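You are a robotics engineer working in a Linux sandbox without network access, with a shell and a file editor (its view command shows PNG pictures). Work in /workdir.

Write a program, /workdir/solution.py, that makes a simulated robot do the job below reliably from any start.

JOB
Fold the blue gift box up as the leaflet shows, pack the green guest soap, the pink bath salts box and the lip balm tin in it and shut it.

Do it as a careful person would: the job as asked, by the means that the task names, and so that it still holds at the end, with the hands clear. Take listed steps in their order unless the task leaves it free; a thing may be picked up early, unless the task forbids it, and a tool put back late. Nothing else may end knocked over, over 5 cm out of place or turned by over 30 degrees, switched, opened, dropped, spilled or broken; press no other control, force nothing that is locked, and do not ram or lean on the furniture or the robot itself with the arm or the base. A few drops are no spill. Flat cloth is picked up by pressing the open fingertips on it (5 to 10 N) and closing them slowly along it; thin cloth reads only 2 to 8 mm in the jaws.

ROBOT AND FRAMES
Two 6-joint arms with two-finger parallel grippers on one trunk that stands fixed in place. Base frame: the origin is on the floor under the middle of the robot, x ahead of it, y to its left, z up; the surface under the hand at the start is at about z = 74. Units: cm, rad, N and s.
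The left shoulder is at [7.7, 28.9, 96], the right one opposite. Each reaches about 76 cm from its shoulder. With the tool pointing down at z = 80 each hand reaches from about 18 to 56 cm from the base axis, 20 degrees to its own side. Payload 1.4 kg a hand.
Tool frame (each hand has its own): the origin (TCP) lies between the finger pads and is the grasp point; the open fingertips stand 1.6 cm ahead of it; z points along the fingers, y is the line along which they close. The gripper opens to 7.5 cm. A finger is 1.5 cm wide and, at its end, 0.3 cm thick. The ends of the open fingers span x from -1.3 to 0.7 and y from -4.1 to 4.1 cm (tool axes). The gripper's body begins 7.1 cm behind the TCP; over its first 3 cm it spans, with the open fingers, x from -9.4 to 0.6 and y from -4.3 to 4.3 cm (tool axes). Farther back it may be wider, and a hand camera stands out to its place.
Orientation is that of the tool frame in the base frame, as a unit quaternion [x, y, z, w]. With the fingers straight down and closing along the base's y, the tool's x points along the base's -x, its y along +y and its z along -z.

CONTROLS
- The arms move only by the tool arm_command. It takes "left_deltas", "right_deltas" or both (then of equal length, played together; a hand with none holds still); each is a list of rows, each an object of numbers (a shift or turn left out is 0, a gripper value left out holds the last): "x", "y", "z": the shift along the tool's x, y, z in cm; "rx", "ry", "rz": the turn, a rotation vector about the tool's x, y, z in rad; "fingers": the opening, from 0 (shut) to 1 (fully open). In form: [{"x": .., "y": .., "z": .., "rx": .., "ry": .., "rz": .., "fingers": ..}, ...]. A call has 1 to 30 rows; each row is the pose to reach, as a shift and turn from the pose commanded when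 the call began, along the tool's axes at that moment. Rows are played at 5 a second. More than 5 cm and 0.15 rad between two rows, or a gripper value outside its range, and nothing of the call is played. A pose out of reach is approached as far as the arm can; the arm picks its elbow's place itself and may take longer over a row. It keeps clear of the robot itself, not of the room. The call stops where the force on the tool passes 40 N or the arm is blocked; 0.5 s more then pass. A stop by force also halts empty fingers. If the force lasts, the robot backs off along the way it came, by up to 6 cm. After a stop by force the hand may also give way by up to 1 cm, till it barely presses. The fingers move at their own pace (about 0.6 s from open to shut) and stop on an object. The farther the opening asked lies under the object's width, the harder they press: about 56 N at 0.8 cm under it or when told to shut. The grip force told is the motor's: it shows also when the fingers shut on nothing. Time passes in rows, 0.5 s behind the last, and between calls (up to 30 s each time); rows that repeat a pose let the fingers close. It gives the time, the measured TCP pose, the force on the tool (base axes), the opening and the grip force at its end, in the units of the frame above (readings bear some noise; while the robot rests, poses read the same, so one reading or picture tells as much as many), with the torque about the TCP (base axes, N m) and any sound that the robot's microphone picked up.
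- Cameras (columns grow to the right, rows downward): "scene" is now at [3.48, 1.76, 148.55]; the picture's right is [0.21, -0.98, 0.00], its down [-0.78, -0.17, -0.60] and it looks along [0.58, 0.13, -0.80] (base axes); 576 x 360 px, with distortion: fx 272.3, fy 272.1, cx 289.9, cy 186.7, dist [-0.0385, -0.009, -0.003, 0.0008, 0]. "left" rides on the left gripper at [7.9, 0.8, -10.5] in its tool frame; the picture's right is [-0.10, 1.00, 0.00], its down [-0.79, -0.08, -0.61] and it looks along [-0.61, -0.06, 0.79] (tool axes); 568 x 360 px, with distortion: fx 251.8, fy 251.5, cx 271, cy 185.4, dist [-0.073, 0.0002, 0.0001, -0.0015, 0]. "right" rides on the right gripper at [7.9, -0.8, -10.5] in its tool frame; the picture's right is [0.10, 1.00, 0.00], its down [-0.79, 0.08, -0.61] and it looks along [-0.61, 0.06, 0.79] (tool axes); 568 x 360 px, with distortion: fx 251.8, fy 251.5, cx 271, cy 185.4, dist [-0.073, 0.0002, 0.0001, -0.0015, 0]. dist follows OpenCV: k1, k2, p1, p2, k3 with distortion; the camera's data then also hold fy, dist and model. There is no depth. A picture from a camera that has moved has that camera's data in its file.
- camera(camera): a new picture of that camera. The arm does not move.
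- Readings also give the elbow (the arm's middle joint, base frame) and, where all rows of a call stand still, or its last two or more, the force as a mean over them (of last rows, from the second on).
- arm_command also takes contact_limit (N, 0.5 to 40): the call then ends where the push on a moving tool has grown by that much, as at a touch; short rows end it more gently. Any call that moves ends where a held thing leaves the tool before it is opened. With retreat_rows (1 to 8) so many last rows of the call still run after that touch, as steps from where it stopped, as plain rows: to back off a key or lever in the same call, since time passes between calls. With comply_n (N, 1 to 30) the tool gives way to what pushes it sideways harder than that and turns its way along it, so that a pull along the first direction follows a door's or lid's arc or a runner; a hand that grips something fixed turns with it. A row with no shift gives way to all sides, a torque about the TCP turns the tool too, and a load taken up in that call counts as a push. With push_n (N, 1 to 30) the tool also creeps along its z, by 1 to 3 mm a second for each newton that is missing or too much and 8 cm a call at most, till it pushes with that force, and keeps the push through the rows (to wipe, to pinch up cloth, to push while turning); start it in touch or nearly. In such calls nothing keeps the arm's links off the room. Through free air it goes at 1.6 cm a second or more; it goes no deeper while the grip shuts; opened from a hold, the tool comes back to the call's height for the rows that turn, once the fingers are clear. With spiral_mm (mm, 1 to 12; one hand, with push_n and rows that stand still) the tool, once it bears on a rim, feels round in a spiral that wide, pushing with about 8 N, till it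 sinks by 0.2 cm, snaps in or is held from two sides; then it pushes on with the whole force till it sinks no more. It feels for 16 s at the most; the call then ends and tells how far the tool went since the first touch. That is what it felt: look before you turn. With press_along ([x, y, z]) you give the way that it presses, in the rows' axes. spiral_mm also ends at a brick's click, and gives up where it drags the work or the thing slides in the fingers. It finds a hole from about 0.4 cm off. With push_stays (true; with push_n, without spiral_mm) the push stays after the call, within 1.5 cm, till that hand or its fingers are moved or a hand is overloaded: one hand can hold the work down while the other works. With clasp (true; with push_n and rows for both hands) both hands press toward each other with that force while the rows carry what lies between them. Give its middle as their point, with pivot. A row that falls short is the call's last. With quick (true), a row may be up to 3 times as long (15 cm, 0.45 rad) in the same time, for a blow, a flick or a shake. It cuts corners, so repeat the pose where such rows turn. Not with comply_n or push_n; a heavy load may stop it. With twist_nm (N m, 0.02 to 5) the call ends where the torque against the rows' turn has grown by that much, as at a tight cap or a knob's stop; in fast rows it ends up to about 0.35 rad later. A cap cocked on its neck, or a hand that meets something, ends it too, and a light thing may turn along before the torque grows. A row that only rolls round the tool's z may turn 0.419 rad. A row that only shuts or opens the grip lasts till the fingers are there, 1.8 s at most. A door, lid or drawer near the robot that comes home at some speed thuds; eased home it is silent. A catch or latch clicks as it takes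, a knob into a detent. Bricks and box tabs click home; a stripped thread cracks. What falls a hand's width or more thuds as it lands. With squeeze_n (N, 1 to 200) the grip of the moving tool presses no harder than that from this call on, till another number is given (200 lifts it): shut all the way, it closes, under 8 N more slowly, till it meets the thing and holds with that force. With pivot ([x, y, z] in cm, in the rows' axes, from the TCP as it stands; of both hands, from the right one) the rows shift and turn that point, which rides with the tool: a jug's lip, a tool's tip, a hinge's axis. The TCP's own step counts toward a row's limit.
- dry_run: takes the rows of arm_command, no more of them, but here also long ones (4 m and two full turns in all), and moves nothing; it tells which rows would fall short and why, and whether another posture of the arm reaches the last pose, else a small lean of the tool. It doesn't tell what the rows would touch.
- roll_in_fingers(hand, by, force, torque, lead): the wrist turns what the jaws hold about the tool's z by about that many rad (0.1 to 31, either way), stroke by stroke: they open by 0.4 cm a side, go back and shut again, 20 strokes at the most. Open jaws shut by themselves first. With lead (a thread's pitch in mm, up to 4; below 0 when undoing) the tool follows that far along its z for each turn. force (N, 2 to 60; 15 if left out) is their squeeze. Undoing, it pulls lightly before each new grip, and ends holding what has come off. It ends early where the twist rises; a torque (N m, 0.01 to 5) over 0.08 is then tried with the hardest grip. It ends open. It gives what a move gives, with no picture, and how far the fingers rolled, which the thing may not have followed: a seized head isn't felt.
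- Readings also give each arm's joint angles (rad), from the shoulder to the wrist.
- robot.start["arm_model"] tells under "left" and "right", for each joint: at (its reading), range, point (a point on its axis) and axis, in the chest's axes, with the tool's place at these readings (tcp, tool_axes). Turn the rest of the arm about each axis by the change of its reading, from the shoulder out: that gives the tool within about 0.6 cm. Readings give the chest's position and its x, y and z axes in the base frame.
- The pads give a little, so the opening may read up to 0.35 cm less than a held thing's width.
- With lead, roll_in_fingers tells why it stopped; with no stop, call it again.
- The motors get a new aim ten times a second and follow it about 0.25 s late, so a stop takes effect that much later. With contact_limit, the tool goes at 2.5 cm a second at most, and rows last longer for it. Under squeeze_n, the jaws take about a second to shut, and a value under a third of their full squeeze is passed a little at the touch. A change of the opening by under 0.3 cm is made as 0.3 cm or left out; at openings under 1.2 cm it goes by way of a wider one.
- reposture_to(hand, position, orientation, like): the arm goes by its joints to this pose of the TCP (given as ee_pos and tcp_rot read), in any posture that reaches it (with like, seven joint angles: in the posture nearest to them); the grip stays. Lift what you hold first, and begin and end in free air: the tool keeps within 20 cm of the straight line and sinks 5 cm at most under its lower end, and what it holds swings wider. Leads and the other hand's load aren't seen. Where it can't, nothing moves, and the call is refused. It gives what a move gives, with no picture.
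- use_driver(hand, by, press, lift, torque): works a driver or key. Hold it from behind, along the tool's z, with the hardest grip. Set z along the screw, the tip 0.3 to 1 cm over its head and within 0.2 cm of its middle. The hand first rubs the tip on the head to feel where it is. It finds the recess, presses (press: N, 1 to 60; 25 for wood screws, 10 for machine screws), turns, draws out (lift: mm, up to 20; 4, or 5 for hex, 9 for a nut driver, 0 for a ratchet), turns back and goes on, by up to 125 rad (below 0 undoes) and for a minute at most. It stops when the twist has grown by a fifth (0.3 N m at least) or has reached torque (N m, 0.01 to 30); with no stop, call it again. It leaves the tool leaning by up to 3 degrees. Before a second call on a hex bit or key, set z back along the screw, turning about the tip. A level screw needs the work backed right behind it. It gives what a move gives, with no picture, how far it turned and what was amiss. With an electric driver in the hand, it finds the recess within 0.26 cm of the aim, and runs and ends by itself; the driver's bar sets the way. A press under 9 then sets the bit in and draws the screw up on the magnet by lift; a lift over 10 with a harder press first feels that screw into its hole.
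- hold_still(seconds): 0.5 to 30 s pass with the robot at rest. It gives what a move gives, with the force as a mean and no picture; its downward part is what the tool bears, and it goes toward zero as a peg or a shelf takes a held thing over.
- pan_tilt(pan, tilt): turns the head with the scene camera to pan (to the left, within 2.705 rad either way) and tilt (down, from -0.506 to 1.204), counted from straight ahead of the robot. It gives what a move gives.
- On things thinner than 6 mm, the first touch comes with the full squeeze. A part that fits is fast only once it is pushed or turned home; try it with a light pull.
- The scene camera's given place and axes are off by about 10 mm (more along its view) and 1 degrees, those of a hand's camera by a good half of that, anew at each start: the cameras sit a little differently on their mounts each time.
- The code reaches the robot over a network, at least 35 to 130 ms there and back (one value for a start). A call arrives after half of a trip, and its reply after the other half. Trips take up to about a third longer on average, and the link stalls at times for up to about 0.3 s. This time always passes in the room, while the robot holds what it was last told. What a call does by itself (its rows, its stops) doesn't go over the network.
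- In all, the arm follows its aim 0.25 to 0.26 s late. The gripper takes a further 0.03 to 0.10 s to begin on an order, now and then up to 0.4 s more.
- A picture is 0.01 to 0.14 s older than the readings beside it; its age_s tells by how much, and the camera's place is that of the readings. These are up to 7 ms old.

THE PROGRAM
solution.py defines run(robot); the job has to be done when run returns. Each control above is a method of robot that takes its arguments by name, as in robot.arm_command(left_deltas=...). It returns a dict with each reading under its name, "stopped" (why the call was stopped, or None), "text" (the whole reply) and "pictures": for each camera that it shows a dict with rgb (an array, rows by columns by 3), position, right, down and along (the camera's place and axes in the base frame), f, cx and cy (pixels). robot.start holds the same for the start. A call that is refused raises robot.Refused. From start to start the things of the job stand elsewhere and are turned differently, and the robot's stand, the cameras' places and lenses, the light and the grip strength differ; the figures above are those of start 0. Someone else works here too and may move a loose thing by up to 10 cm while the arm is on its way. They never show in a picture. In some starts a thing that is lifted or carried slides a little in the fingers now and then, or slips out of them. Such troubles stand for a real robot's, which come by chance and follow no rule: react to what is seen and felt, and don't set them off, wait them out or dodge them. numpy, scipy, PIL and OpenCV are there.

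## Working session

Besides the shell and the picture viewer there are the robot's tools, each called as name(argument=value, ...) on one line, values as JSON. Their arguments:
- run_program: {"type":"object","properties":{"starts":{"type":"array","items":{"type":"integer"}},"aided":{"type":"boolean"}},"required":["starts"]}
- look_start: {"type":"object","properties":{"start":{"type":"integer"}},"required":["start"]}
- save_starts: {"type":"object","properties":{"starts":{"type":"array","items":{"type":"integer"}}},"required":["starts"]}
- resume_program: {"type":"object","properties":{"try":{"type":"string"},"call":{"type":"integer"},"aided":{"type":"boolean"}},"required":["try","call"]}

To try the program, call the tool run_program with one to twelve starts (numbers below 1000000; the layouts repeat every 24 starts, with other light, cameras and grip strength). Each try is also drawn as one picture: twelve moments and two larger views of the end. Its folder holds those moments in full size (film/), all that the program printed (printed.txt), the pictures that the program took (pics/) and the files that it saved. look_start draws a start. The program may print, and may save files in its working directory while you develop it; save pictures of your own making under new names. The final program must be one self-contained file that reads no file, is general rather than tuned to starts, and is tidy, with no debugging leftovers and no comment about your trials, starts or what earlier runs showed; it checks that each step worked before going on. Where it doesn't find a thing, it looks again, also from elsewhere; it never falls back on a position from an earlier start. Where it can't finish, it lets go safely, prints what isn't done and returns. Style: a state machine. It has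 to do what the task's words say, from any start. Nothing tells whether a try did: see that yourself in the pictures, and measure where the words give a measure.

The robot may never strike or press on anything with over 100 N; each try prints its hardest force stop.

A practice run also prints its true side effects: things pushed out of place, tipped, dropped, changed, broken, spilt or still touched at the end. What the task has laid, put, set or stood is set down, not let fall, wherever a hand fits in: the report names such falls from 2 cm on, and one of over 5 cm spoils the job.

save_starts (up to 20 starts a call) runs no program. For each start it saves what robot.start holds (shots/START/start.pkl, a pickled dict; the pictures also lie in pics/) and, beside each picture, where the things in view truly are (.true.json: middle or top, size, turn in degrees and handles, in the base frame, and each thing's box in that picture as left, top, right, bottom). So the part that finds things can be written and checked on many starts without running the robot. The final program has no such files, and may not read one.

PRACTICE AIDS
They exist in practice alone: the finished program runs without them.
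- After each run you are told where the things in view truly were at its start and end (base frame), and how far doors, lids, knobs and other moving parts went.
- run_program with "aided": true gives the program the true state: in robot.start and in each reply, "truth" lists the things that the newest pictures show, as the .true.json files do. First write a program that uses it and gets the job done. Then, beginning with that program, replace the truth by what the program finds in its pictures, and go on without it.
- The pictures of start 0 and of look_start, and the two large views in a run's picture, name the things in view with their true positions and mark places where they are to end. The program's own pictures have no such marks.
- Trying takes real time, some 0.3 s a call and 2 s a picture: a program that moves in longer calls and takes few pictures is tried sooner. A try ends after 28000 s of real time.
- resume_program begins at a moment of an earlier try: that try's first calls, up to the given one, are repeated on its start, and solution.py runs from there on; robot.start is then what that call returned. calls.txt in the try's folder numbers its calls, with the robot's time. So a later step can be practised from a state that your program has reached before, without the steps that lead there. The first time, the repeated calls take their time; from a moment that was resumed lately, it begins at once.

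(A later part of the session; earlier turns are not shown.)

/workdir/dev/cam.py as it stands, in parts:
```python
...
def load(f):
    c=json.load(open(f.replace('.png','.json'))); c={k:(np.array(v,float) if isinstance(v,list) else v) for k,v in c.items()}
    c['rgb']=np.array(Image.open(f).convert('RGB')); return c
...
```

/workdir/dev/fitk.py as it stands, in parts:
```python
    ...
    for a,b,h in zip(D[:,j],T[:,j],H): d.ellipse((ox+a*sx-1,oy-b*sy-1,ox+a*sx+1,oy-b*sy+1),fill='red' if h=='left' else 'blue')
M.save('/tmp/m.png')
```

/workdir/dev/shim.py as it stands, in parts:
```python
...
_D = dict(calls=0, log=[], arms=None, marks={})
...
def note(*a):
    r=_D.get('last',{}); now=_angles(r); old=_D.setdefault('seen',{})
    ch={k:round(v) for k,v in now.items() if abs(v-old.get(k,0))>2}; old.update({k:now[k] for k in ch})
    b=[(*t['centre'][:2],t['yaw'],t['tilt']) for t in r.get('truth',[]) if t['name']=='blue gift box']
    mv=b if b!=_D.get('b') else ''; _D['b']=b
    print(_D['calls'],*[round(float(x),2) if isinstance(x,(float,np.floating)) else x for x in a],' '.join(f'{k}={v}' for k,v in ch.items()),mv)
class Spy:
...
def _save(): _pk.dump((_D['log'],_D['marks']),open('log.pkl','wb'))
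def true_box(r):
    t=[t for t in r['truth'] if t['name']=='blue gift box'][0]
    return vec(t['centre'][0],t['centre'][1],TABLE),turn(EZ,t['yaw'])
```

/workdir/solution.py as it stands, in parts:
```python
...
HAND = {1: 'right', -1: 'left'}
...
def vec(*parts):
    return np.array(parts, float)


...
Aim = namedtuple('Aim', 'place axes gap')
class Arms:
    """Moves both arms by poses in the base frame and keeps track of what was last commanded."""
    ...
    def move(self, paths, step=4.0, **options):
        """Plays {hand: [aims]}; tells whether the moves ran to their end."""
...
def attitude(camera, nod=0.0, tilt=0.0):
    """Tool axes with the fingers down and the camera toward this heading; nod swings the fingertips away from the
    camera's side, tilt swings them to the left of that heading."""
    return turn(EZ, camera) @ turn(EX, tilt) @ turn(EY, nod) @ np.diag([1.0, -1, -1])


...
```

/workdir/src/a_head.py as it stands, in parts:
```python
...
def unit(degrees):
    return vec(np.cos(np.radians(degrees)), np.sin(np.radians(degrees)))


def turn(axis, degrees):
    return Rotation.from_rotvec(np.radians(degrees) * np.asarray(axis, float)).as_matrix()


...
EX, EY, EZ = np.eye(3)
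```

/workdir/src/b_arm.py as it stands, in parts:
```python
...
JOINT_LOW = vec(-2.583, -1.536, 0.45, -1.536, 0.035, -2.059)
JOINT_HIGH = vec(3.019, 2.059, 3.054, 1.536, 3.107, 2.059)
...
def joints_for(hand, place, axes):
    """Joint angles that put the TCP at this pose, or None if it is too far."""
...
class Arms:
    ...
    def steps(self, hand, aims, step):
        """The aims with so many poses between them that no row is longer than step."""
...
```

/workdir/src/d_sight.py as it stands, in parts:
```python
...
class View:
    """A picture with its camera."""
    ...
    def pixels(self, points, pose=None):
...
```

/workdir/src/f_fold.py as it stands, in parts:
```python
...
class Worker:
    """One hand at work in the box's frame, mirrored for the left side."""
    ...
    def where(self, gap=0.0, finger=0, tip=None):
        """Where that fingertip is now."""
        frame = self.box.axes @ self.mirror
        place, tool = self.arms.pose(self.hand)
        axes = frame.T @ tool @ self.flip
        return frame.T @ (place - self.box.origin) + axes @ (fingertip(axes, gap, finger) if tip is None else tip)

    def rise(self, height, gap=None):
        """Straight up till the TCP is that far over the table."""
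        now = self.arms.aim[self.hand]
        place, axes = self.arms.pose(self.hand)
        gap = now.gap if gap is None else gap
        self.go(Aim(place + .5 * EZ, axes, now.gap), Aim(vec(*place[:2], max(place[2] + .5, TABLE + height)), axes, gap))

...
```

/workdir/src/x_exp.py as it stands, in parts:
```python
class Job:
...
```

```bash
cd /workdir; cat > e.sh <<'E'
#!/bin/bash
cd /workdir; cat src/[a-w]*.py dev/shim.py dev/exp_$1.py > solution.py
E
cat > dev/exp_drag.py <<'E'
def run(robot):
    robot = Spy(robot); arms = Arms(robot); _D['arms'] = arms
    park = lambda h: Aim(vec(24, 40 if h == 'left' else -34, 98), attitude(180), 0)
    arms.move({h: [park(h)] for h in HAND.values()})
    robot.pan_tilt(pan=0.2, tilt=1.1)
    def see():
        o, a = true_box(arms.last); return Box(*o[:2], np.degrees(np.arctan2(a[1, 0], a[0, 0])))
    for gap, nod, tilt, f, d in ((6, 0, 0, 4, (-4, 0)), (6, 0, 0, 10, (4, 0)), (6, 20, 0, 5, (0, 4)), (6, 20, 0, 5, (0, -4)), (0, 0, 0, 5, (-4, 0)), (0, 20, 0, 5, (4, 0)), (0, 10, 20, 5, (0, 4)), (0, 10, 20, 5, (-4, 0))):
        w = Worker(arms, see(), 'left', 1); axes = attitude(-90, nod, tilt)
        w.go(w.aim((-2, 0, 4), axes, gap))
        w.go(w.aim((-2, 0, .3), axes, gap), w.aim((-2, 0, .3), axes, gap, force=(0, 0, -f)), step=1)
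        note('down', gap, nod, tilt, f, w.where(gap))
        w.go(w.aim((-2 + d[0], d[1], .3), axes, gap, force=(.1 * f * d[0], .1 * f * d[1], -f)), step=.7)
        note('moved', d, w.where(gap))
        w.rise(6)
    _save()
E
./e.sh drag
```

```text
(no output)
```

run_program(starts=[9], aided=true)

```text
start 9: the program ran to its end; ended at 55 s after 34 calls; force stops 0; side effects: none; picture: runs/060_start9/film.png
truly, at the start (base frame, cm): blue gift box middle [39.8, 12.2, 74.1], turned -88.0 degrees; green guest soap middle [39.4, -25.8, 75.4], turned 126.0 degrees; blue gift box inside top [40.2, 12.2, 74.3], turned -88.0 degrees; pink bath salts box middle [45.7, -21.2, 75.4], turned 126.0 degrees; lip balm tin middle [51.9, -16.6, 75.3], turned 126.0 degrees; blue gift box front wall middle [30.8, 11.8, 74.1], turned to 0.0 degrees (shut 90.0, open 0.0); blue gift box right inner wall middle [40.6, -7.7, 74.1], turned to 0.0 degrees (shut 90.0, open 0.0); wooden gift tray middle [45.7, -21.2, 74.5], turned 126.0 degrees; blue gift box right front ear middle [31.4, -0.3, 74.1], turned to -0.0 degrees (shut 90.0, open 0.0); blue gift box left front ear middle [30.4, 23.9, 74.1], turned to -0.0 degrees (shut 90.0, open 0.0); blue gift box right wall top middle [40.5, -4.3, 74.1], turned to 0.0 degrees (shut 90.0, open 0.0); blue gift box right outer wall middle [40.3, -0.8, 74.1], turned to -0.0 degrees (shut 90.0, open 0.0); blue gift box left outer wall middle [39.2, 25.2, 74.1], turned to -0.0 degrees (shut 90.0, open 0.0); blue gift box back wall middle [48.8, 12.6, 74.1], turned to -0.0 degrees (shut 90.0, open 0.0); blue gift box left wall top middle [39.1, 28.7, 74.1], turned to 0.0 degrees (shut 90.0, open 0.0); blue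 gift box right back ear middle [49.2, 0.5, 74.1], turned to 0.0 degrees (shut 90.0, open 0.0)
truly, at the end (base frame, cm): blue gift box middle [42.6, 13.3, 74.1], turned -94.0 degrees; green guest soap middle [39.5, -25.9, 75.4], turned 126.0 degrees; blue gift box inside top [43.0, 13.3, 74.3], turned -94.0 degrees; pink bath salts box middle [45.8, -21.4, 75.4], turned 126.0 degrees; lip balm tin middle [52.1, -16.8, 75.3], turned 126.0 degrees; blue gift box back wall middle [51.6, 12.7, 74.1], turned to 0.0 degrees (shut 90.0, open 0.0); blue gift box left outer wall middle [43.5, 26.3, 74.2], turned to 0.0 degrees (shut 90.0, open 0.0); blue gift box front wall middle [33.6, 14.0, 74.2], turned to 0.1 degrees (shut 90.0, open 0.0); blue gift box left back ear middle [52.3, 24.8, 74.2], turned to 0.2 degrees (shut 90.0, open 0.0); blue gift box left front ear middle [34.6, 26.1, 74.2], turned to 0.2 degrees (shut 90.0, open 0.0); blue gift box left wall top middle [43.8, 29.8, 74.2], turned to 0.0 degrees (shut 90.0, open 0.0); blue gift box right outer wall middle [41.6, 0.4, 74.2], turned to 0.0 degrees (shut 90.0, open 0.0); blue gift box left inner wall middle [44.0, 33.2, 74.2], turned to 0.0 degrees (shut 90.0, open 0.0); blue gift box right back ear middle [50.5, 0.6, 74.2], turned to 0.3 degrees (shut 90.0, open 0.0); blue gift box right front ear middle [32.8, 1.9, 74.2], turned to 0.0 degrees (shut 90.0, open 0.0); blue gift box lid middle [60.4, 12.0, 74.2], turned to 0.0 degrees (shut 90.0, open 0.0)
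truly, parts that move: blue gift box front wall turns from 90 (shut) to 0 (open) degrees: 0 at the start, 0 to 0.1 on the way, 0.1 at the end; blue gift box right inner wall turns from 90 (shut) to 0 (open) degrees: 0 at the start, 0 to 0 on the way, 0 at the end; blue gift box right front ear turns from 90 (shut) to 0 (open) degrees: -0 at the start, -0 to -0 on the way, 0 at the end; blue gift box left front ear turns from 90 (shut) to 0 (open) degrees: -0 at the start, -0 to 0.2 on the way, 0.2 at the end; blue gift box right wall top turns from 90 (shut) to 0 (open) degrees: 0 at the start, 0 to 0 on the way, 0 at the end; blue gift box right outer wall turns from 90 (shut) to 0 (open) degrees: -0 at the start, -0 to 0.1 on the way, 0 at the end; blue gift box left outer wall turns from 90 (shut) to 0 (open) degrees: -0 at the start, -0 to -0 on the way, 0 at the end; blue gift box back wall turns from 90 (shut) to 0 (open) degrees: -0 at the start, -0 to -0 on the way, 0 at the end
4 down 6 0 0 4 [-1.87 -0.11  0.35]  [(39.8, 12.2, -88.0, 0)]
5 moved (-4, 0) [-5.8   0.35  0.33]  [(39.9, 14.0, -88.0, 0)]
8 down 6 0 0 10 [-2.12  0.09  0.25]  
9 moved (4, 0) [2.3  0.23 0.32]  [(40.2, 10.4, -86.0, 0)]
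12 down 6 20 0 5 [-2.21 -0.4   0.13]  
13 moved (0, 4) [-2.24  2.86  0.21]  [(42.3, 10.7, -91.0, 0)]
16 down 6 20 0 5 [-2.02 -0.46  0.14]  
17 moved (0, -4) [-1.96 -4.17  0.1 ]  [(40.3, 10.6, -91.0, 0)]
20 down 0 0 0 5 [-1.99  0.06  0.3 ]  [(40.2, 10.6, -91.0, 0)]
21 moved (-4, 0) [-6.06  0.37  0.32]  [(40.3, 12.8, -92.0, 0)]
24 down 0 20 0 5 [-2.21 -0.33  0.06]  
25 moved (4, 0) [ 1.63 -0.55  0.09]  [(40.2, 10.4, -91.0, 0)]
28 down 0 10 20 5 [-2.2  -0.31  0.28]  
29 moved (0, 4) [-2.39  2.58  0.35]  [(42.3, 10.4, -92.0, 0)]
32 down 0 10 20 5 [-2.19 -0.16  0.31]  [(42.4, 10.4, -92.0, 0)]
33 moved (-4, 0) [-6.    0.12  0.32]  [(42.6, 13.3, -94.0, 0)]
```

```bash
cd /workdir; cat runs/060*/printed.txt
```

```text
4 down 6 0 0 4 [-1.87 -0.11  0.35]  [(39.8, 12.2, -88.0, 0)]
5 moved (-4, 0) [-5.8   0.35  0.33]  [(39.9, 14.0, -88.0, 0)]
8 down 6 0 0 10 [-2.12  0.09  0.25]  
9 moved (4, 0) [2.3  0.23 0.32]  [(40.2, 10.4, -86.0, 0)]
12 down 6 20 0 5 [-2.21 -0.4   0.13]  
13 moved (0, 4) [-2.24  2.86  0.21]  [(42.3, 10.7, -91.0, 0)]
16 down 6 20 0 5 [-2.02 -0.46  0.14]  
17 moved (0, -4) [-1.96 -4.17  0.1 ]  [(40.3, 10.6, -91.0, 0)]
20 down 0 0 0 5 [-1.99  0.06  0.3 ]  [(40.2, 10.6, -91.0, 0)]
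21 moved (-4, 0) [-6.06  0.37  0.32]  [(40.3, 12.8, -92.0, 0)]
24 down 0 20 0 5 [-2.21 -0.33  0.06]  
25 moved (4, 0) [ 1.63 -0.55  0.09]  [(40.2, 10.4, -91.0, 0)]
28 down 0 10 20 5 [-2.2  -0.31  0.28]  
29 moved (0, 4) [-2.39  2.58  0.35]  [(42.3, 10.4, -92.0, 0)]
32 down 0 10 20 5 [-2.19 -0.16  0.31]  [(42.4, 10.4, -92.0, 0)]
33 moved (-4, 0) [-6.    0.12  0.32]  [(42.6, 13.3, -94.0, 0)]
```

```bash
cd /workdir; cat > dev/exp_drag.py <<'E'
def run(robot):
    robot = Spy(robot); arms = Arms(robot); _D['arms'] = arms
    park = lambda h: Aim(vec(24, 40 if h == 'left' else -34, 98), attitude(180), 0)
    arms.move({h: [park(h)] for h in HAND.values()})
    robot.pan_tilt(pan=0.2, tilt=1.1)
    def see():
        o, a = true_box(arms.last); return Box(*o[:2], np.degrees(np.arctan2(a[1, 0], a[0, 0])))
    for gap, nod, tilt, f, d, step in ((0, 0, 0, 20, -8, .7), (0, 0, 0, 20, 8, 2.5), (0, 0, 0, 10, -8, 2.5), (6, 0, 0, 10, 8, 2.5), (0, 0, 20, 15, -8, 2.5), (0, 20, 0, 15, 8, 2.5)):
        w = Worker(arms, see(), 'left', 1); axes = attitude(-90, nod, tilt); x = -d / 2
        w.go(w.aim((x, 0, 4), axes, gap))
        w.go(w.aim((x, 0, .3), axes, gap), w.aim((x, 0, .3), axes, gap, force=(0, 0, -f)), step=1)
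        note('down', gap, nod, tilt, f, step, w.where(gap))
        w.go(w.aim((x + d, 0, .3), axes, gap, force=(.36 * f * np.sign(d), 0, -f)), step=step)
        note('moved', d, w.where(gap))
        w.go(w.aim(w.where(gap), axes, gap), step=1)
        w.rise(6)
    for f, by, R in ((15, 25, 12), (15, -25, 15), (8, 25, 15)):
        b = see(); ws = {s: Worker(arms, b, HAND[s], s) for s in (1, -1)}
        def aim(s, a, z, f=0, t=0):
            return ws[s].aim((*R * unit(s * a), z), attitude(-90, 5, -15), 0, force=(*t * s * f * unit(s * a + 90), -f))
        a0 = -by / 2
        arms.move({HAND[s]: [aim(s, a0, 8), aim(s, a0, 2)] for s in ws})
        arms.move({HAND[s]: [aim(s, a0, .3), aim(s, a0, .3, f)] for s in ws}, 1)
        note('down', f, by, R, [w.where() for w in ws.values()])
        arms.move({HAND[s]: [aim(s, a, .3, f, .36 * np.sign(by)) for a in np.linspace(a0, -a0, 6)] for s in ws}, 2)
        note('turned', [w.where() for w in ws.values()])
        arms.move({HAND[s]: [aim(s, -a0, .3), aim(s, -a0, 4)] for s in ws}, 1.5)
        note('up')
    _save()
E
./e.sh drag
```

```text
(no output)
```

run_program(starts=[9], aided=true)

```text
start 9: the program ran to its end; ended at 81 s after 44 calls; force stops 0; side effects: none; picture: runs/061_start9/film.png
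truly, at the start (base frame, cm): blue gift box middle [39.8, 12.2, 74.1], turned -88.0 degrees; green guest soap middle [39.4, -25.8, 75.4], turned 126.0 degrees; blue gift box inside top [40.2, 12.2, 74.3], turned -88.0 degrees; pink bath salts box middle [45.7, -21.2, 75.4], turned 126.0 degrees; lip balm tin middle [51.9, -16.6, 75.3], turned 126.0 degrees; blue gift box front wall middle [30.8, 11.8, 74.1], turned to 0.0 degrees (shut 90.0, open 0.0); blue gift box right inner wall middle [40.6, -7.7, 74.1], turned to 0.0 degrees (shut 90.0, open 0.0); wooden gift tray middle [45.7, -21.2, 74.5], turned 126.0 degrees; blue gift box right front ear middle [31.4, -0.3, 74.1], turned to -0.0 degrees (shut 90.0, open 0.0); blue gift box left front ear middle [30.4, 23.9, 74.1], turned to -0.0 degrees (shut 90.0, open 0.0); blue gift box right wall top middle [40.5, -4.3, 74.1], turned to 0.0 degrees (shut 90.0, open 0.0); blue gift box right outer wall middle [40.3, -0.8, 74.1], turned to -0.0 degrees (shut 90.0, open 0.0); blue gift box left outer wall middle [39.2, 25.2, 74.1], turned to -0.0 degrees (shut 90.0, open 0.0); blue gift box back wall middle [48.8, 12.6, 74.1], turned to -0.0 degrees (shut 90.0, open 0.0); blue gift box left wall top middle [39.1, 28.7, 74.1], turned to 0.0 degrees (shut 90.0, open 0.0); blue gift box right back ear middle [49.2, 0.5, 74.1], turned to 0.0 degrees (shut 90.0, open 0.0)
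truly, at the end (base frame, cm): blue gift box middle [41.6, 12.8, 74.2], turned -74.0 degrees; green guest soap middle [39.4, -25.9, 75.4], turned 126.0 degrees; blue gift box inside top [41.9, 12.9, 74.3], turned -74.0 degrees; pink bath salts box middle [45.7, -21.2, 75.4], turned 126.0 degrees; lip balm tin middle [52.0, -16.6, 75.3], turned 126.0 degrees; blue gift box left wall top middle [37.1, 28.6, 74.2], turned to 0.7 degrees (shut 90.0, open 0.0); blue gift box right wall top middle [46.0, -3.1, 74.2], turned to 0.5 degrees (shut 90.0, open 0.0); blue gift box left outer wall middle [38.0, 25.3, 74.2], turned to -0.0 degrees (shut 90.0, open 0.0); blue gift box right outer wall middle [45.1, 0.2, 74.2], turned to 0.0 degrees (shut 90.0, open 0.0); blue gift box left inner wall middle [36.2, 31.9, 74.2], turned to -0.1 degrees (shut 90.0, open 0.0); blue gift box right inner wall middle [47.0, -6.4, 74.2], turned to 0.1 degrees (shut 90.0, open 0.0); blue gift box right front ear middle [36.3, -1.3, 74.2], turned to 0.3 degrees (shut 90.0, open 0.0); blue gift box left back ear middle [46.9, 26.8, 74.2], turned to 0.3 degrees (shut 90.0, open 0.0); blue gift box left front ear middle [29.7, 22.0, 74.2], turned to 0.1 degrees (shut 90.0, open 0.0); blue gift box right back ear middle [53.4, 3.5, 74.2], turned to 0.3 degrees (shut 90.0, open 0.0); blue gift box front wall middle [32.9, 10.3, 74.2], turned to 0.2 degrees (shut 90.0, open 0.0)
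truly, parts that move: blue gift box front wall turns from 90 (shut) to 0 (open) degrees: 0 at the start, 0 to 0.3 on the way, 0.2 at the end; blue gift box right inner wall turns from 90 (shut) to 0 (open) degrees: 0 at the start, -0.1 to 0.2 on the way, 0.1 at the end; blue gift box right front ear turns from 90 (shut) to 0 (open) degrees: -0 at the start, -0 to 0.3 on the way, 0.3 at the end; blue gift box left front ear turns from 90 (shut) to 0 (open) degrees: -0 at the start, -0 to 0.1 on the way, 0.1 at the end; blue gift box right wall top turns from 90 (shut) to 0 (open) degrees: 0 at the start, -0.2 to 0.7 on the way, 0.5 at the end; blue gift box right outer wall turns from 90 (shut) to 0 (open) degrees: -0 at the start, -0.1 to 0.9 on the way, 0 at the end; blue gift box left outer wall turns from 90 (shut) to 0 (open) degrees: -0 at the start, -0.1 to 0.5 on the way, -0 at the end; blue gift box back wall turns from 90 (shut) to 0 (open) degrees: -0 at the start, -0 to 0.1 on the way, -0 at the end
4 down 0 0 0 20 0.7 [ 3.77 -0.13  0.2 ]  [(39.8, 12.2, -88.0, 0)]
5 moved -8 [-3.97  1.12  0.11]  [(40.8, 18.1, -89.0, 0)]
9 down 0 0 0 20 2.5 [-3.99 -0.3   0.12]  [(40.7, 18.3, -90.0, 0)]
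10 moved 8 [ 2.87 -0.17  0.17]  [(40.9, 12.9, -87.0, 0)]
14 down 0 0 0 10 2.5 [ 3.93 -0.05  0.26]  
15 moved -8 [-3.85  0.8   0.28]  [(41.3, 18.5, -90.0, 0)]
19 down 6 0 0 10 2.5 [-4.34 -0.09  0.27]  
20 moved 8 [3.56 0.26 0.36]  [(41.7, 11.5, -86.0, 0)]
24 down 0 0 20 15 2.5 [ 3.7  -0.19  0.28]  
25 moved -8 [-4.1   0.66  0.27]  [(42.1, 17.8, -89.0, 0)]
29 down 0 20 0 15 2.5 [-4.14 -0.66 -0.08]  [(41.9, 18.2, -89.0, 0)]
30 moved 8 [ 2.69 -0.8  -0.01]  [(42.1, 12.9, -86.0, 0)]
34 down 15 25 12 [array([11.87, -2.68,  0.09]), array([12.15,  2.34,  0.19])]  
35 turned [array([12.13,  0.14,  0.2 ]), array([12.2 , -0.77,  0.06])]  [(42.1, 13.0, -78.0, 0)]
36 up  [(41.9, 13.0, -76.0, 0)]
38 down 15 -25 15 [array([14.85,  3.09,  0.12]), array([14.95, -3.3 ,  0.19])]  
39 turned [array([14.94, -1.43,  0.03]), array([14.99, -0.02,  0.27])]  [(41.5, 12.7, -86.0, 0)]
40 up  [(41.3, 12.5, -91.0, 0)]
42 down 8 25 15 [array([14.98, -3.57,  0.15]), array([14.75,  3.02,  0.29])]  
43 turned [array([15.1 ,  1.61,  0.22]), array([14.85, -2.17,  0.31])]  [(41.5, 12.8, -75.0, 0)]
44 up  [(41.6, 12.8, -74.0, 0)]
```

```bash
cd /workdir; cat > /tmp/v5.py <<'E'
exec(open('/workdir/dev/L.py').read())
ims=[]
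Y,X=np.meshgrid(np.arange(60,-50,-.3),np.arange(95,10,-.3)); G=np.stack([X,Y,0*X+74],-1)
for i in range(24):
    v=View(load(glob.glob(f'shots/{i}/pics/*scene.png')[0])); im=np.nan_to_num(v.at(v.rgb,v.pixels(G))).astype(np.uint8)
    for x in range(20,91,10): cv2.line(im,(0,int((95-x)/.3)),(366,int((95-x)/.3)),(255,0,0) if x==40 else (255,255,255),1) if x in(20,30,40,70,80) else 0
    cv2.line(im,(200,0),(200,283),(255,0,0),1); cv2.putText(im,str(i),(3,20),0,.7,(255,0,0),2)
    ims.append(im)
Image.fromarray(np.vstack([np.hstack(ims[i:i+5]+[0*im]*(i==20)) for i in range(0,24,5)])).save('/tmp/m.png')
E
python3 /tmp/v5.py
```

```text
(no output)
```

View /tmp/m.png

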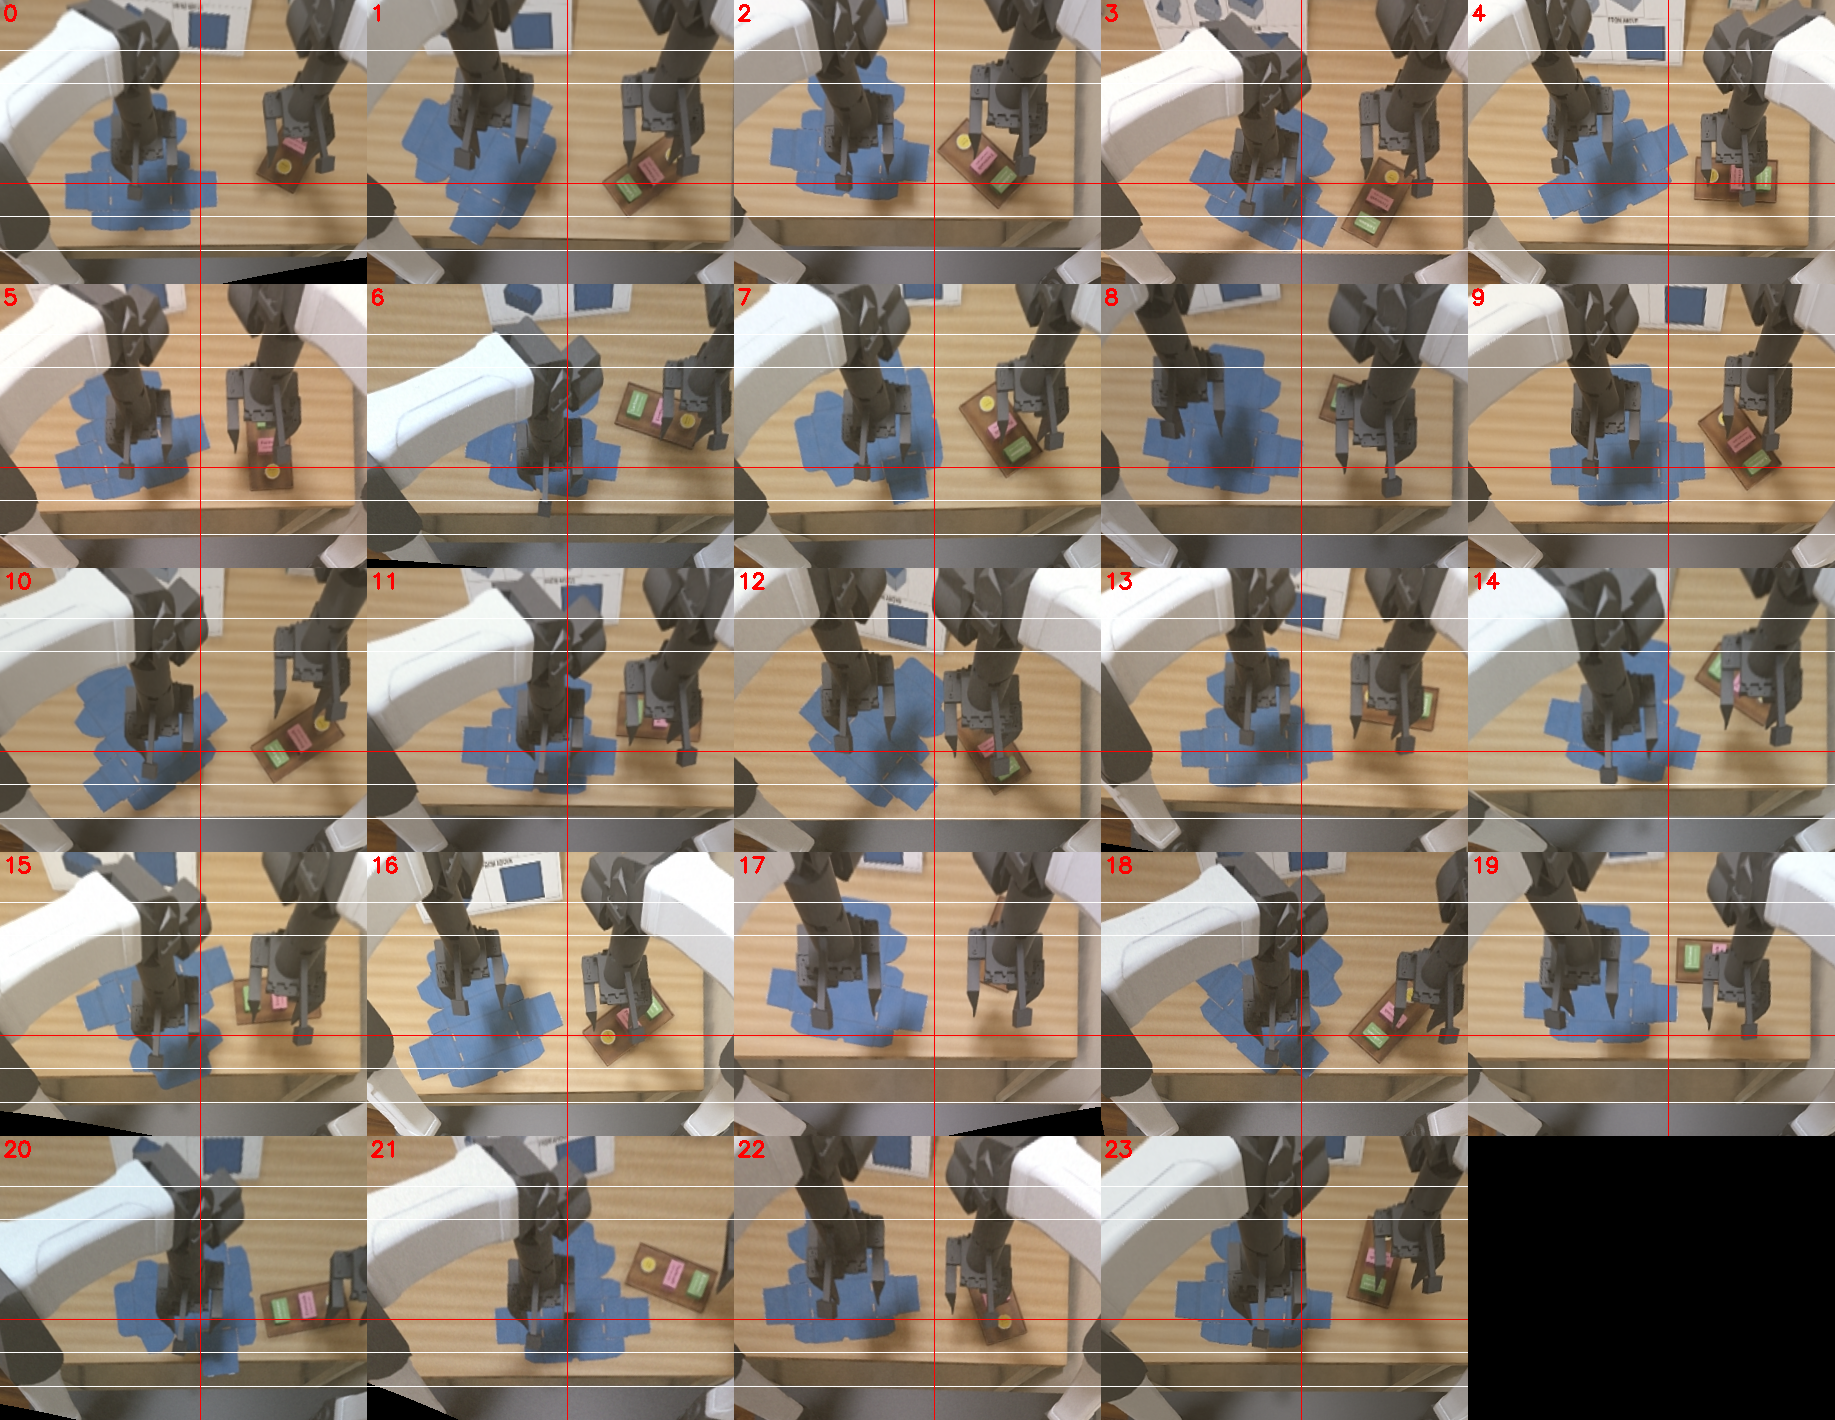

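```bash
cd /workdir; cat dev/fake.py; cat > dev/reach.py <<'E'
"""min joint room per stage for stations"""
import sys
exec(open('/workdir/dev/L.py').read()); exec(open('/workdir/src/x_exp.py').read())
def note(*a): pass
class R:
    def __getattr__(s,n): return lambda **k: s.start
def test(x,y,yaw,stages=None):
    global true_box
    true_box=lambda r:(vec(x,y,74),turn(EZ,yaw))
    r=R(); r.start={'stopped':None}
    for h,s in(('left',1),('right',-1)): r.start.update({h+'_ee_pos':[30,20*s,95],h+'_tcp_rot':[0,1,0,0],h+'_finger_gap':.5,h+'_wrist_force':[0,0,0]})
    job=Job(r); A=job.arms; out={}
    job.box=type('B',(),dict(origin=vec(x,y,74),axes=turn(EZ,yaw)))()
    def move(paths,step=4,**o):
        for h,aims in paths.items():
            for a in A.steps(h,aims,4):
                q=joints_for(h,a.place,a.axes)
                if q is None: m=-1
                else: m=min((q-JOINT_LOW).min(),(JOINT_HIGH-q).min())
                if m<out.get(cur,(9,))[0]: out[cur]=(m,h[0],'far' if q is None else np.minimum(q-JOINT_LOW,JOINT_HIGH-q).argmin()+1)
            A.aim[h]=aims[-1]; r.start[h+'_ee_pos']=aims[-1].place; r.start[h+'_tcp_rot']=Rotation.from_matrix(aims[-1].axes).as_quat()
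        return True
    A.move=move
    for cur in stages or [s for s in job.STAGES if s not in('pack','end')]: getattr(job,cur)()
    return out
if __name__=='__main__':
  for x in (36,40,44):
    for y in (8,12,16,20):
      for yaw in (-80,-90,-100,-110):
        o=test(x,y,yaw); print(x,y,yaw,' '.join(f'{k}:{v[1]}{v[2]}{v[0]:.2f}' for k,v in o.items() if v[0]<-.02))
E
time python3 dev/reach.py
```

```text
"""Dry run of solution.py with an ideal robot: joint room and hand-hand clearance.  fake.py x y [stages]"""
import sys; sys.path.insert(0,'/workdir/dev'); sys.path.insert(0,'/workdir')
import os; os.chdir('/tmp')
import numpy as np, geo, solution as S
from scipy.spatial.transform import Rotation as Rot
x,y=map(float,sys.argv[1:3]); S.RESUME=None
if len(sys.argv)>3: S.STAGES=sys.argv[3].split(',')
nominal={}
ul=S.under_load
def under(h,p,R,F,at):
    o=ul(h,p,R,F,at); nominal[tuple(np.round(o[0],3))]=(p,R); return o
S.under_load=under; S.JOINT_DRAG*=0
class R:
    Refused=RuntimeError
    def __init__(s):
        s.c={'left':(np.array([31.,11,95]),geo.DOWN),'right':(np.array([35.,-18,95]),geo.DOWN)}; s.g={'left':7.5,'right':7.5}; s.start=s.rep(); s.n=0
    def nom(s,h): return nominal.get(tuple(np.round(s.c[h][0],3)),s.c[h])
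    def rep(s):
        r={'stopped':None,'text':'','truth':[{'name':'blue gift box','centre':[x,y,74],'yaw':-90,'tilt':0}]}
        for h in s.c: p,A=s.nom(h); r.update({h+'_ee_pos':p,h+'_tcp_rot':Rot.from_matrix(A).as_quat(),h+'_finger_gap':s.g[h],h+'_wrist_force':[0,0,0],h+'_gripper_force':0})
        return r
    def arm_command(s,**k):
        s.n+=1; c0=dict(s.c); worst=(9,); near=(9,)
        n=max(len(k.get(h+'_deltas',[])) for h in c0)
        for i in range(n):
            for h in c0:
                if h+'_deltas' not in k: continue
                r=k[h+'_deltas'][i]; p,A=c0[h]; s.c[h]=(p+A@[r['x'],r['y'],r['z']],A@Rot.from_rotvec([r['rx'],r['ry'],r['rz']]).as_matrix()); s.g[h]=r['fingers']*7.5
                m=S.joint_room(h,*s.c[h])
                if m<worst[0]: worst=(round(m,2),h,S.joints_for(h,*s.c[h]))
            if i%4==0 or i==n-1:
                for f in (s.nom,s.c.get):
                    d=geo.nearest(geo.arm_parts('left',*f('left'),s.g['left']),geo.arm_parts('right',*f('right'),s.g['right']),far=2.5)
                    if d[0]<near[0]: near=d
        if worst[0]<.12: print('   call',S._D['calls']+1,'joint',*worst)
        if near[0]<2.5: print('   call',S._D['calls']+1,'hands',*near)
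        return s.rep()
    def __getattr__(s,n): return lambda **k:s.rep()
S.note=lambda *a:print(S._D['calls'],a[0],end='; ')
S.run(R())
36 8 -80 back_ear:rfar-1.00
36 8 -90 back_ear:rfar-1.00
36 8 -100 back_ear:rfar-1.00 front_ear:r6-0.09
36 8 -110 back_ear:rfar-1.00 front_ear:r6-0.36 wing:l6-0.11 wing_left:l4-0.16 shut:l4-0.13
36 12 -80 back_ear:rfar-1.00
36 12 -90 back_ear:rfar-1.00
36 12 -100 back_ear:rfar-1.00 front_ear:r6-0.16 wing:l6-0.08 wing_left:l6-0.05
36 12 -110 back_ear:rfar-1.00 front_ear:r6-0.41 wing:l6-0.24 wing_left:l4-0.26 tuck:l6-0.22 crease:l6-0.23 shut:l4-0.07
36 16 -80 back_ear:rfar-1.00 tip_base:rfar-1.00 tuck:l3-0.03
36 16 -90 back_ear:rfar-1.00 wing:l6-0.07 wing_left:l6-0.04 tuck:l3-0.03
36 16 -100 back_ear:rfar-1.00 front_ear:r6-0.22 inner_wall:rfar-1.00 wing:l6-0.23 wing_left:l6-0.18 tuck:l6-0.19 crease:l6-0.20
36 16 -110 back_ear:rfar-1.00 front_ear:r6-0.46 inner_wall:rfar-1.00 roll:r4-0.07 wing:l6-0.36 wing_left:l4-0.37 tuck:l6-0.48 crease:l6-0.47 shut:l4-0.08
36 20 -80 back_ear:rfar-1.00 tip_base:rfar-1.00 front_wall:r3-0.12 inner_wall:rfar-1.00 left_side:rfar-1.00 back_wall:rfar-1.00 roll:rfar-1.00 wing:l6-0.07 wing_left:l6-0.03 tuck:l3-0.06 shut:rfar-1.00
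36 20 -90 back_ear:rfar-1.00 tip_base:rfar-1.00 inner_wall:rfar-1.00 roll:rfar-1.00 wing:l6-0.22 wing_left:l6-0.17 tuck:l6-0.17 crease:l6-0.17
36 20 -100 back_ear:rfar-1.00 front_ear:r6-0.26 inner_wall:rfar-1.00 roll:rfar-1.00 wing:rfar-1.00 wing_left:l6-0.29 tuck:l6-0.46 crease:l6-0.44
36 20 -110 back_ear:rfar-1.00 tip_base:rfar-1.00 front_ear:r6-0.50 inner_wall:rfar-1.00 roll:rfar-1.00 wing:rfar-1.00 wing_left:l4-0.54 tuck:l6-0.73 crease:l6-0.69 shut:l4-0.12
40 8 -80 back_ear:rfar-1.00
40 8 -90 back_ear:rfar-1.00
40 8 -100 back_ear:rfar-1.00 back_wall:lfar-1.00 wing_left:l4-0.03 shut:lfar-1.00
40 8 -110 back_ear:rfar-1.00 front_ear:r6-0.26 back_wall:lfar-1.00 wing:l6-0.09 wing_left:lfar-1.00 tuck:l4-0.13 shut:lfar-1.00
40 12 -80 back_ear:rfar-1.00 tip_base:rfar-1.00 shut:rfar-1.00
40 12 -90 back_ear:rfar-1.00
40 12 -100 back_ear:rfar-1.00 tip_base:rfar-1.00 front_ear:r6-0.07 back_wall:lfar-1.00 wing:l6-0.05 wing_left:l4-0.15 shut:lfar-1.00
40 12 -110 back_ear:rfar-1.00 tip_base:rfar-1.00 front_ear:r6-0.32 inner_wall:rfar-1.00 back_wall:lfar-1.00 wing:l6-0.22 wing_left:lfar-1.00 tuck:l4-0.24 crease:l6-0.21 shut:lfar-1.00
40 16 -80 back_ear:rfar-1.00 tip_base:rfar-1.00 inner_wall:rfar-1.00 left_side:rfar-1.00 back_wall:rfar-1.00 shut:rfar-1.00
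40 16 -90 back_ear:rfar-1.00 tip_base:rfar-1.00 inner_wall:rfar-1.00 shut:r3-0.10
40 16 -100 back_ear:rfar-1.00 tip_base:rfar-1.00 front_ear:r6-0.13 inner_wall:rfar-1.00 roll:rfar-1.00 wing:l6-0.18 wing_left:l4-0.28 tuck:l6-0.10 crease:l6-0.14 shut:lfar-1.00
40 16 -110 back_ear:rfar-1.00 tip_base:rfar-1.00 front_ear:r6-0.38 inner_wall:rfar-1.00 back_wall:lfar-1.00 roll:rfar-1.00 wing:rfar-1.00 wing_left:lfar-1.00 tuck:l6-0.40 crease:l6-0.40 shut:lfar-1.00
40 20 -80 back_ear:rfar-1.00 tip_base:rfar-1.00 front_wall:rfar-1.00 inner_wall:rfar-1.00 left_side:rfar-1.00 back_wall:rfar-1.00 roll:rfar-1.00 wing:rfar-1.00 shut:rfar-1.00
40 20 -90 back_ear:rfar-1.00 tip_base:rfar-1.00 front_wall:rfar-1.00 inner_wall:rfar-1.00 left_side:rfar-1.00 back_wall:rfar-1.00 roll:rfar-1.00 wing:rfar-1.00 wing_left:l4-0.12 tuck:l6-0.03 crease:l6-0.07 shut:rfar-1.00
40 20 -100 back_ear:rfar-1.00 tip_base:rfar-1.00 front_wall:rfar-1.00 front_ear:r6-0.18 inner_wall:rfar-1.00 left_side:rfar-1.00 roll:rfar-1.00 wing:rfar-1.00 wing_left:l4-0.47 tuck:l6-0.34 crease:l6-0.34 shut:lfar-1.00
40 20 -110 back_ear:rfar-1.00 tip_base:rfar-1.00 front_ear:r6-0.42 inner_wall:rfar-1.00 left_side:rfar-1.00 back_wall:lfar-1.00 roll:rfar-1.00 wing:rfar-1.00 wing_left:lfar-1.00 tuck:lfar-1.00 crease:l6-0.60 shut:lfar-1.00
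44 8 -80 back_ear:rfar-1.00 tip_base:rfar-1.00 left_side:rfar-1.00 back_wall:lfar-1.00 shut:rfar-1.00
44 8 -90 back_ear:rfar-1.00 tip_base:r3-0.02 back_wall:lfar-1.00 shut:lfar-1.00
44 8 -100 back_ear:rfar-1.00 tip_base:rfar-1.00 back_wall:lfar-1.00 wing_left:lfar-1.00 shut:lfar-1.00
44 8 -110 back_ear:rfar-1.00 tip_base:rfar-1.00 front_ear:r6-0.17 back_wall:lfar-1.00 wing:l6-0.08 wing_left:lfar-1.00 tuck:lfar-1.00 crease:l3-0.18 shut:lfar-1.00
44 12 -80 back_ear:rfar-1.00 tip_base:rfar-1.00 front_wall:r3-0.12 inner_wall:rfar-1.00 left_side:rfar-1.00 back_wall:rfar-1.00 wing:rfar-1.00 shut:rfar-1.00
44 12 -90 back_ear:rfar-1.00 tip_base:rfar-1.00 inner_wall:rfar-1.00 left_side:rfar-1.00 back_wall:lfar-1.00 shut:lfar-1.00
44 12 -100 back_ear:rfar-1.00 tip_base:rfar-1.00 inner_wall:rfar-1.00 back_wall:lfar-1.00 wing_left:lfar-1.00 tuck:l4-0.09 shut:lfar-1.00
44 12 -110 back_ear:rfar-1.00 tip_base:rfar-1.00 front_ear:r6-0.24 inner_wall:rfar-1.00 back_wall:lfar-1.00 roll:rfar-1.00 wing:l6-0.20 wing_left:lfar-1.00 tuck:lfar-1.00 crease:l6-0.18 shut:lfar-1.00
44 16 -80 back_ear:rfar-1.00 tip_base:rfar-1.00 front_wall:rfar-1.00 inner_wall:rfar-1.00 left_side:rfar-1.00 back_wall:rfar-1.00 roll:rfar-1.00 wing:rfar-1.00 shut:rfar-1.00
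44 16 -90 back_ear:rfar-1.00 tip_base:rfar-1.00 front_wall:rfar-1.00 inner_wall:rfar-1.00 left_side:rfar-1.00 back_wall:rfar-1.00 roll:rfar-1.00 wing_left:l4-0.12 shut:lfar-1.00
44 16 -100 back_ear:rfar-1.00 tip_base:rfar-1.00 front_wall:r3-0.07 front_ear:r6-0.05 inner_wall:rfar-1.00 left_side:rfar-1.00 back_wall:lfar-1.00 roll:rfar-1.00 wing:rfar-1.00 wing_left:lfar-1.00 tuck:l4-0.24 crease:l6-0.09 shut:lfar-1.00
44 16 -110 back_ear:rfar-1.00 tip_base:rfar-1.00 front_ear:r6-0.30 inner_wall:rfar-1.00 back_wall:lfar-1.00 roll:rfar-1.00 wing:rfar-1.00 wing_left:lfar-1.00 tuck:lfar-1.00 crease:l6-0.36 shut:lfar-1.00
44 20 -80 back_ear:rfar-1.00 tip_base:rfar-1.00 front_wall:rfar-1.00 front_ear:rfar-1.00 inner_wall:rfar-1.00 left_side:rfar-1.00 back_wall:rfar-1.00 roll:rfar-1.00 clamp:rfar-1.00 wing:rfar-1.00 shut:rfar-1.00
44 20 -90 back_ear:rfar-1.00 tip_base:rfar-1.00 front_wall:rfar-1.00 front_ear:rfar-1.00 inner_wall:rfar-1.00 left_side:rfar-1.00 back_wall:rfar-1.00 roll:rfar-1.00 clamp:r3-0.04 wing:rfar-1.00 wing_left:l4-0.30 tuck:l4-0.04 shut:lfar-1.00
44 20 -100 back_ear:rfar-1.00 tip_base:rfar-1.00 front_wall:rfar-1.00 front_ear:rfar-1.00 inner_wall:rfar-1.00 left_side:rfar-1.00 back_wall:rfar-1.00 roll:rfar-1.00 clamp:r3-0.17 wing:rfar-1.00 wing_left:lfar-1.00 tuck:lfar-1.00 crease:l6-0.27 shut:lfar-1.00
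44 20 -110 back_ear:rfar-1.00 tip_base:rfar-1.00 front_wall:rfar-1.00 front_ear:rfar-1.00 inner_wall:rfar-1.00 left_side:rfar-1.00 back_wall:rfar-1.00 roll:rfar-1.00 clamp:rfar-1.00 roll_left:lfar-1.00 wing:rfar-1.00 wing_left:lfar-1.00 tuck:lfar-1.00 crease:l6-0.53 shut:lfar-1.00
real	0m15.418s
user	0m15.392s
sys	0m0.090s
```

```bash
cd /workdir; python3 - <<'E'
import pickle,glob
seen=set()
for d in sorted(glob.glob('runs/0[3-5]*')):
    try: L=pickle.load(open(d+'/log.pkl','rb'))[0]
    except Exception as e: continue
    for e in L:
        r=e[3]
        ks=[k for k in r if not k.startswith(('left_','right_','chest','head','truth','time_s')) and k!='stopped']
        for k in ks:
            import re
            kk=re.sub(r'[\d.]+','#',k)
            if kk not in seen: seen.add(kk); print(d[5:8],e[0],repr(k),':',str(r[k])[:260])
        if r.get('stopped'):
            kk=re.sub(r'[-\d.]+','#',r['stopped'])
            if kk not in seen: seen.add(kk); print(d[5:8],e[0],'STOP',r['stopped'][:300])
E
```

```text
030 6 "left joints allow a turn about the tool's z of" : [2.443, -1.745]
030 9 "right joints allow a turn about the tool's z of" : [1.396, -2.618]
030 28 'taken' : 
031 38 'right hand out of reach, approached as far as the arm can' : row 9 (row 9: the arm would meet the robot's body; short by 0.4 cm and 0.0 rad)
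032 43 'stops so far' : 1, the hardest at 40 N
032 43 'stopped in row 8 (left hand)' : the force on the tool passed its limit at 40 N (the readings are from after the stop); the commanded pose is now the measured one
032 43 STOP stopped in row 8 (left hand): the force on the tool passed its limit at 40 N (the readings are from after the stop); the commanded pose is now the measured one
039 68 'stopped in row 19 (right hand)' : the arm was blocked (hand on something outside); the commanded pose is now the measured one
039 68 STOP stopped in row 19 (right hand): the arm was blocked (hand on something outside); the commanded pose is now the measured one
044 107 'the left forearm leant on something, up to 6 N' : 
044 148 'the right forearm leant on something, up to 7 N' : 
045 162 STOP stopped in row 13 (right hand): the arm was blocked; the commanded pose is now the measured one
045 164 'left hand out of reach, approached as far as the arm can' : row 5 (row 5: the arm would meet the robot's body; short by 0.9 cm and 0.0 rad)
046 151 'heard' : click, click
056 299 STOP stopped in row 5 (right hand): the held thing left the tool; the commanded pose is now the measured one
```

```bash
cd /workdir; python3 - <<'E'
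from PIL import Image
import glob
fs=[glob.glob(f'runs/059_start{s}/pics/003_scene.png')[0] for s in (9,5,14)]+sorted(glob.glob('runs/057_start9/pics/*scene.png'))[1:7:2]
M=Image.new('RGB',(576*3,720))
for i,f in enumerate(fs): M.paste(Image.open(f),(576*(i%3),360*(i//3)))
M.save('/tmp/m.png')
E
```

```text
(no output)
```

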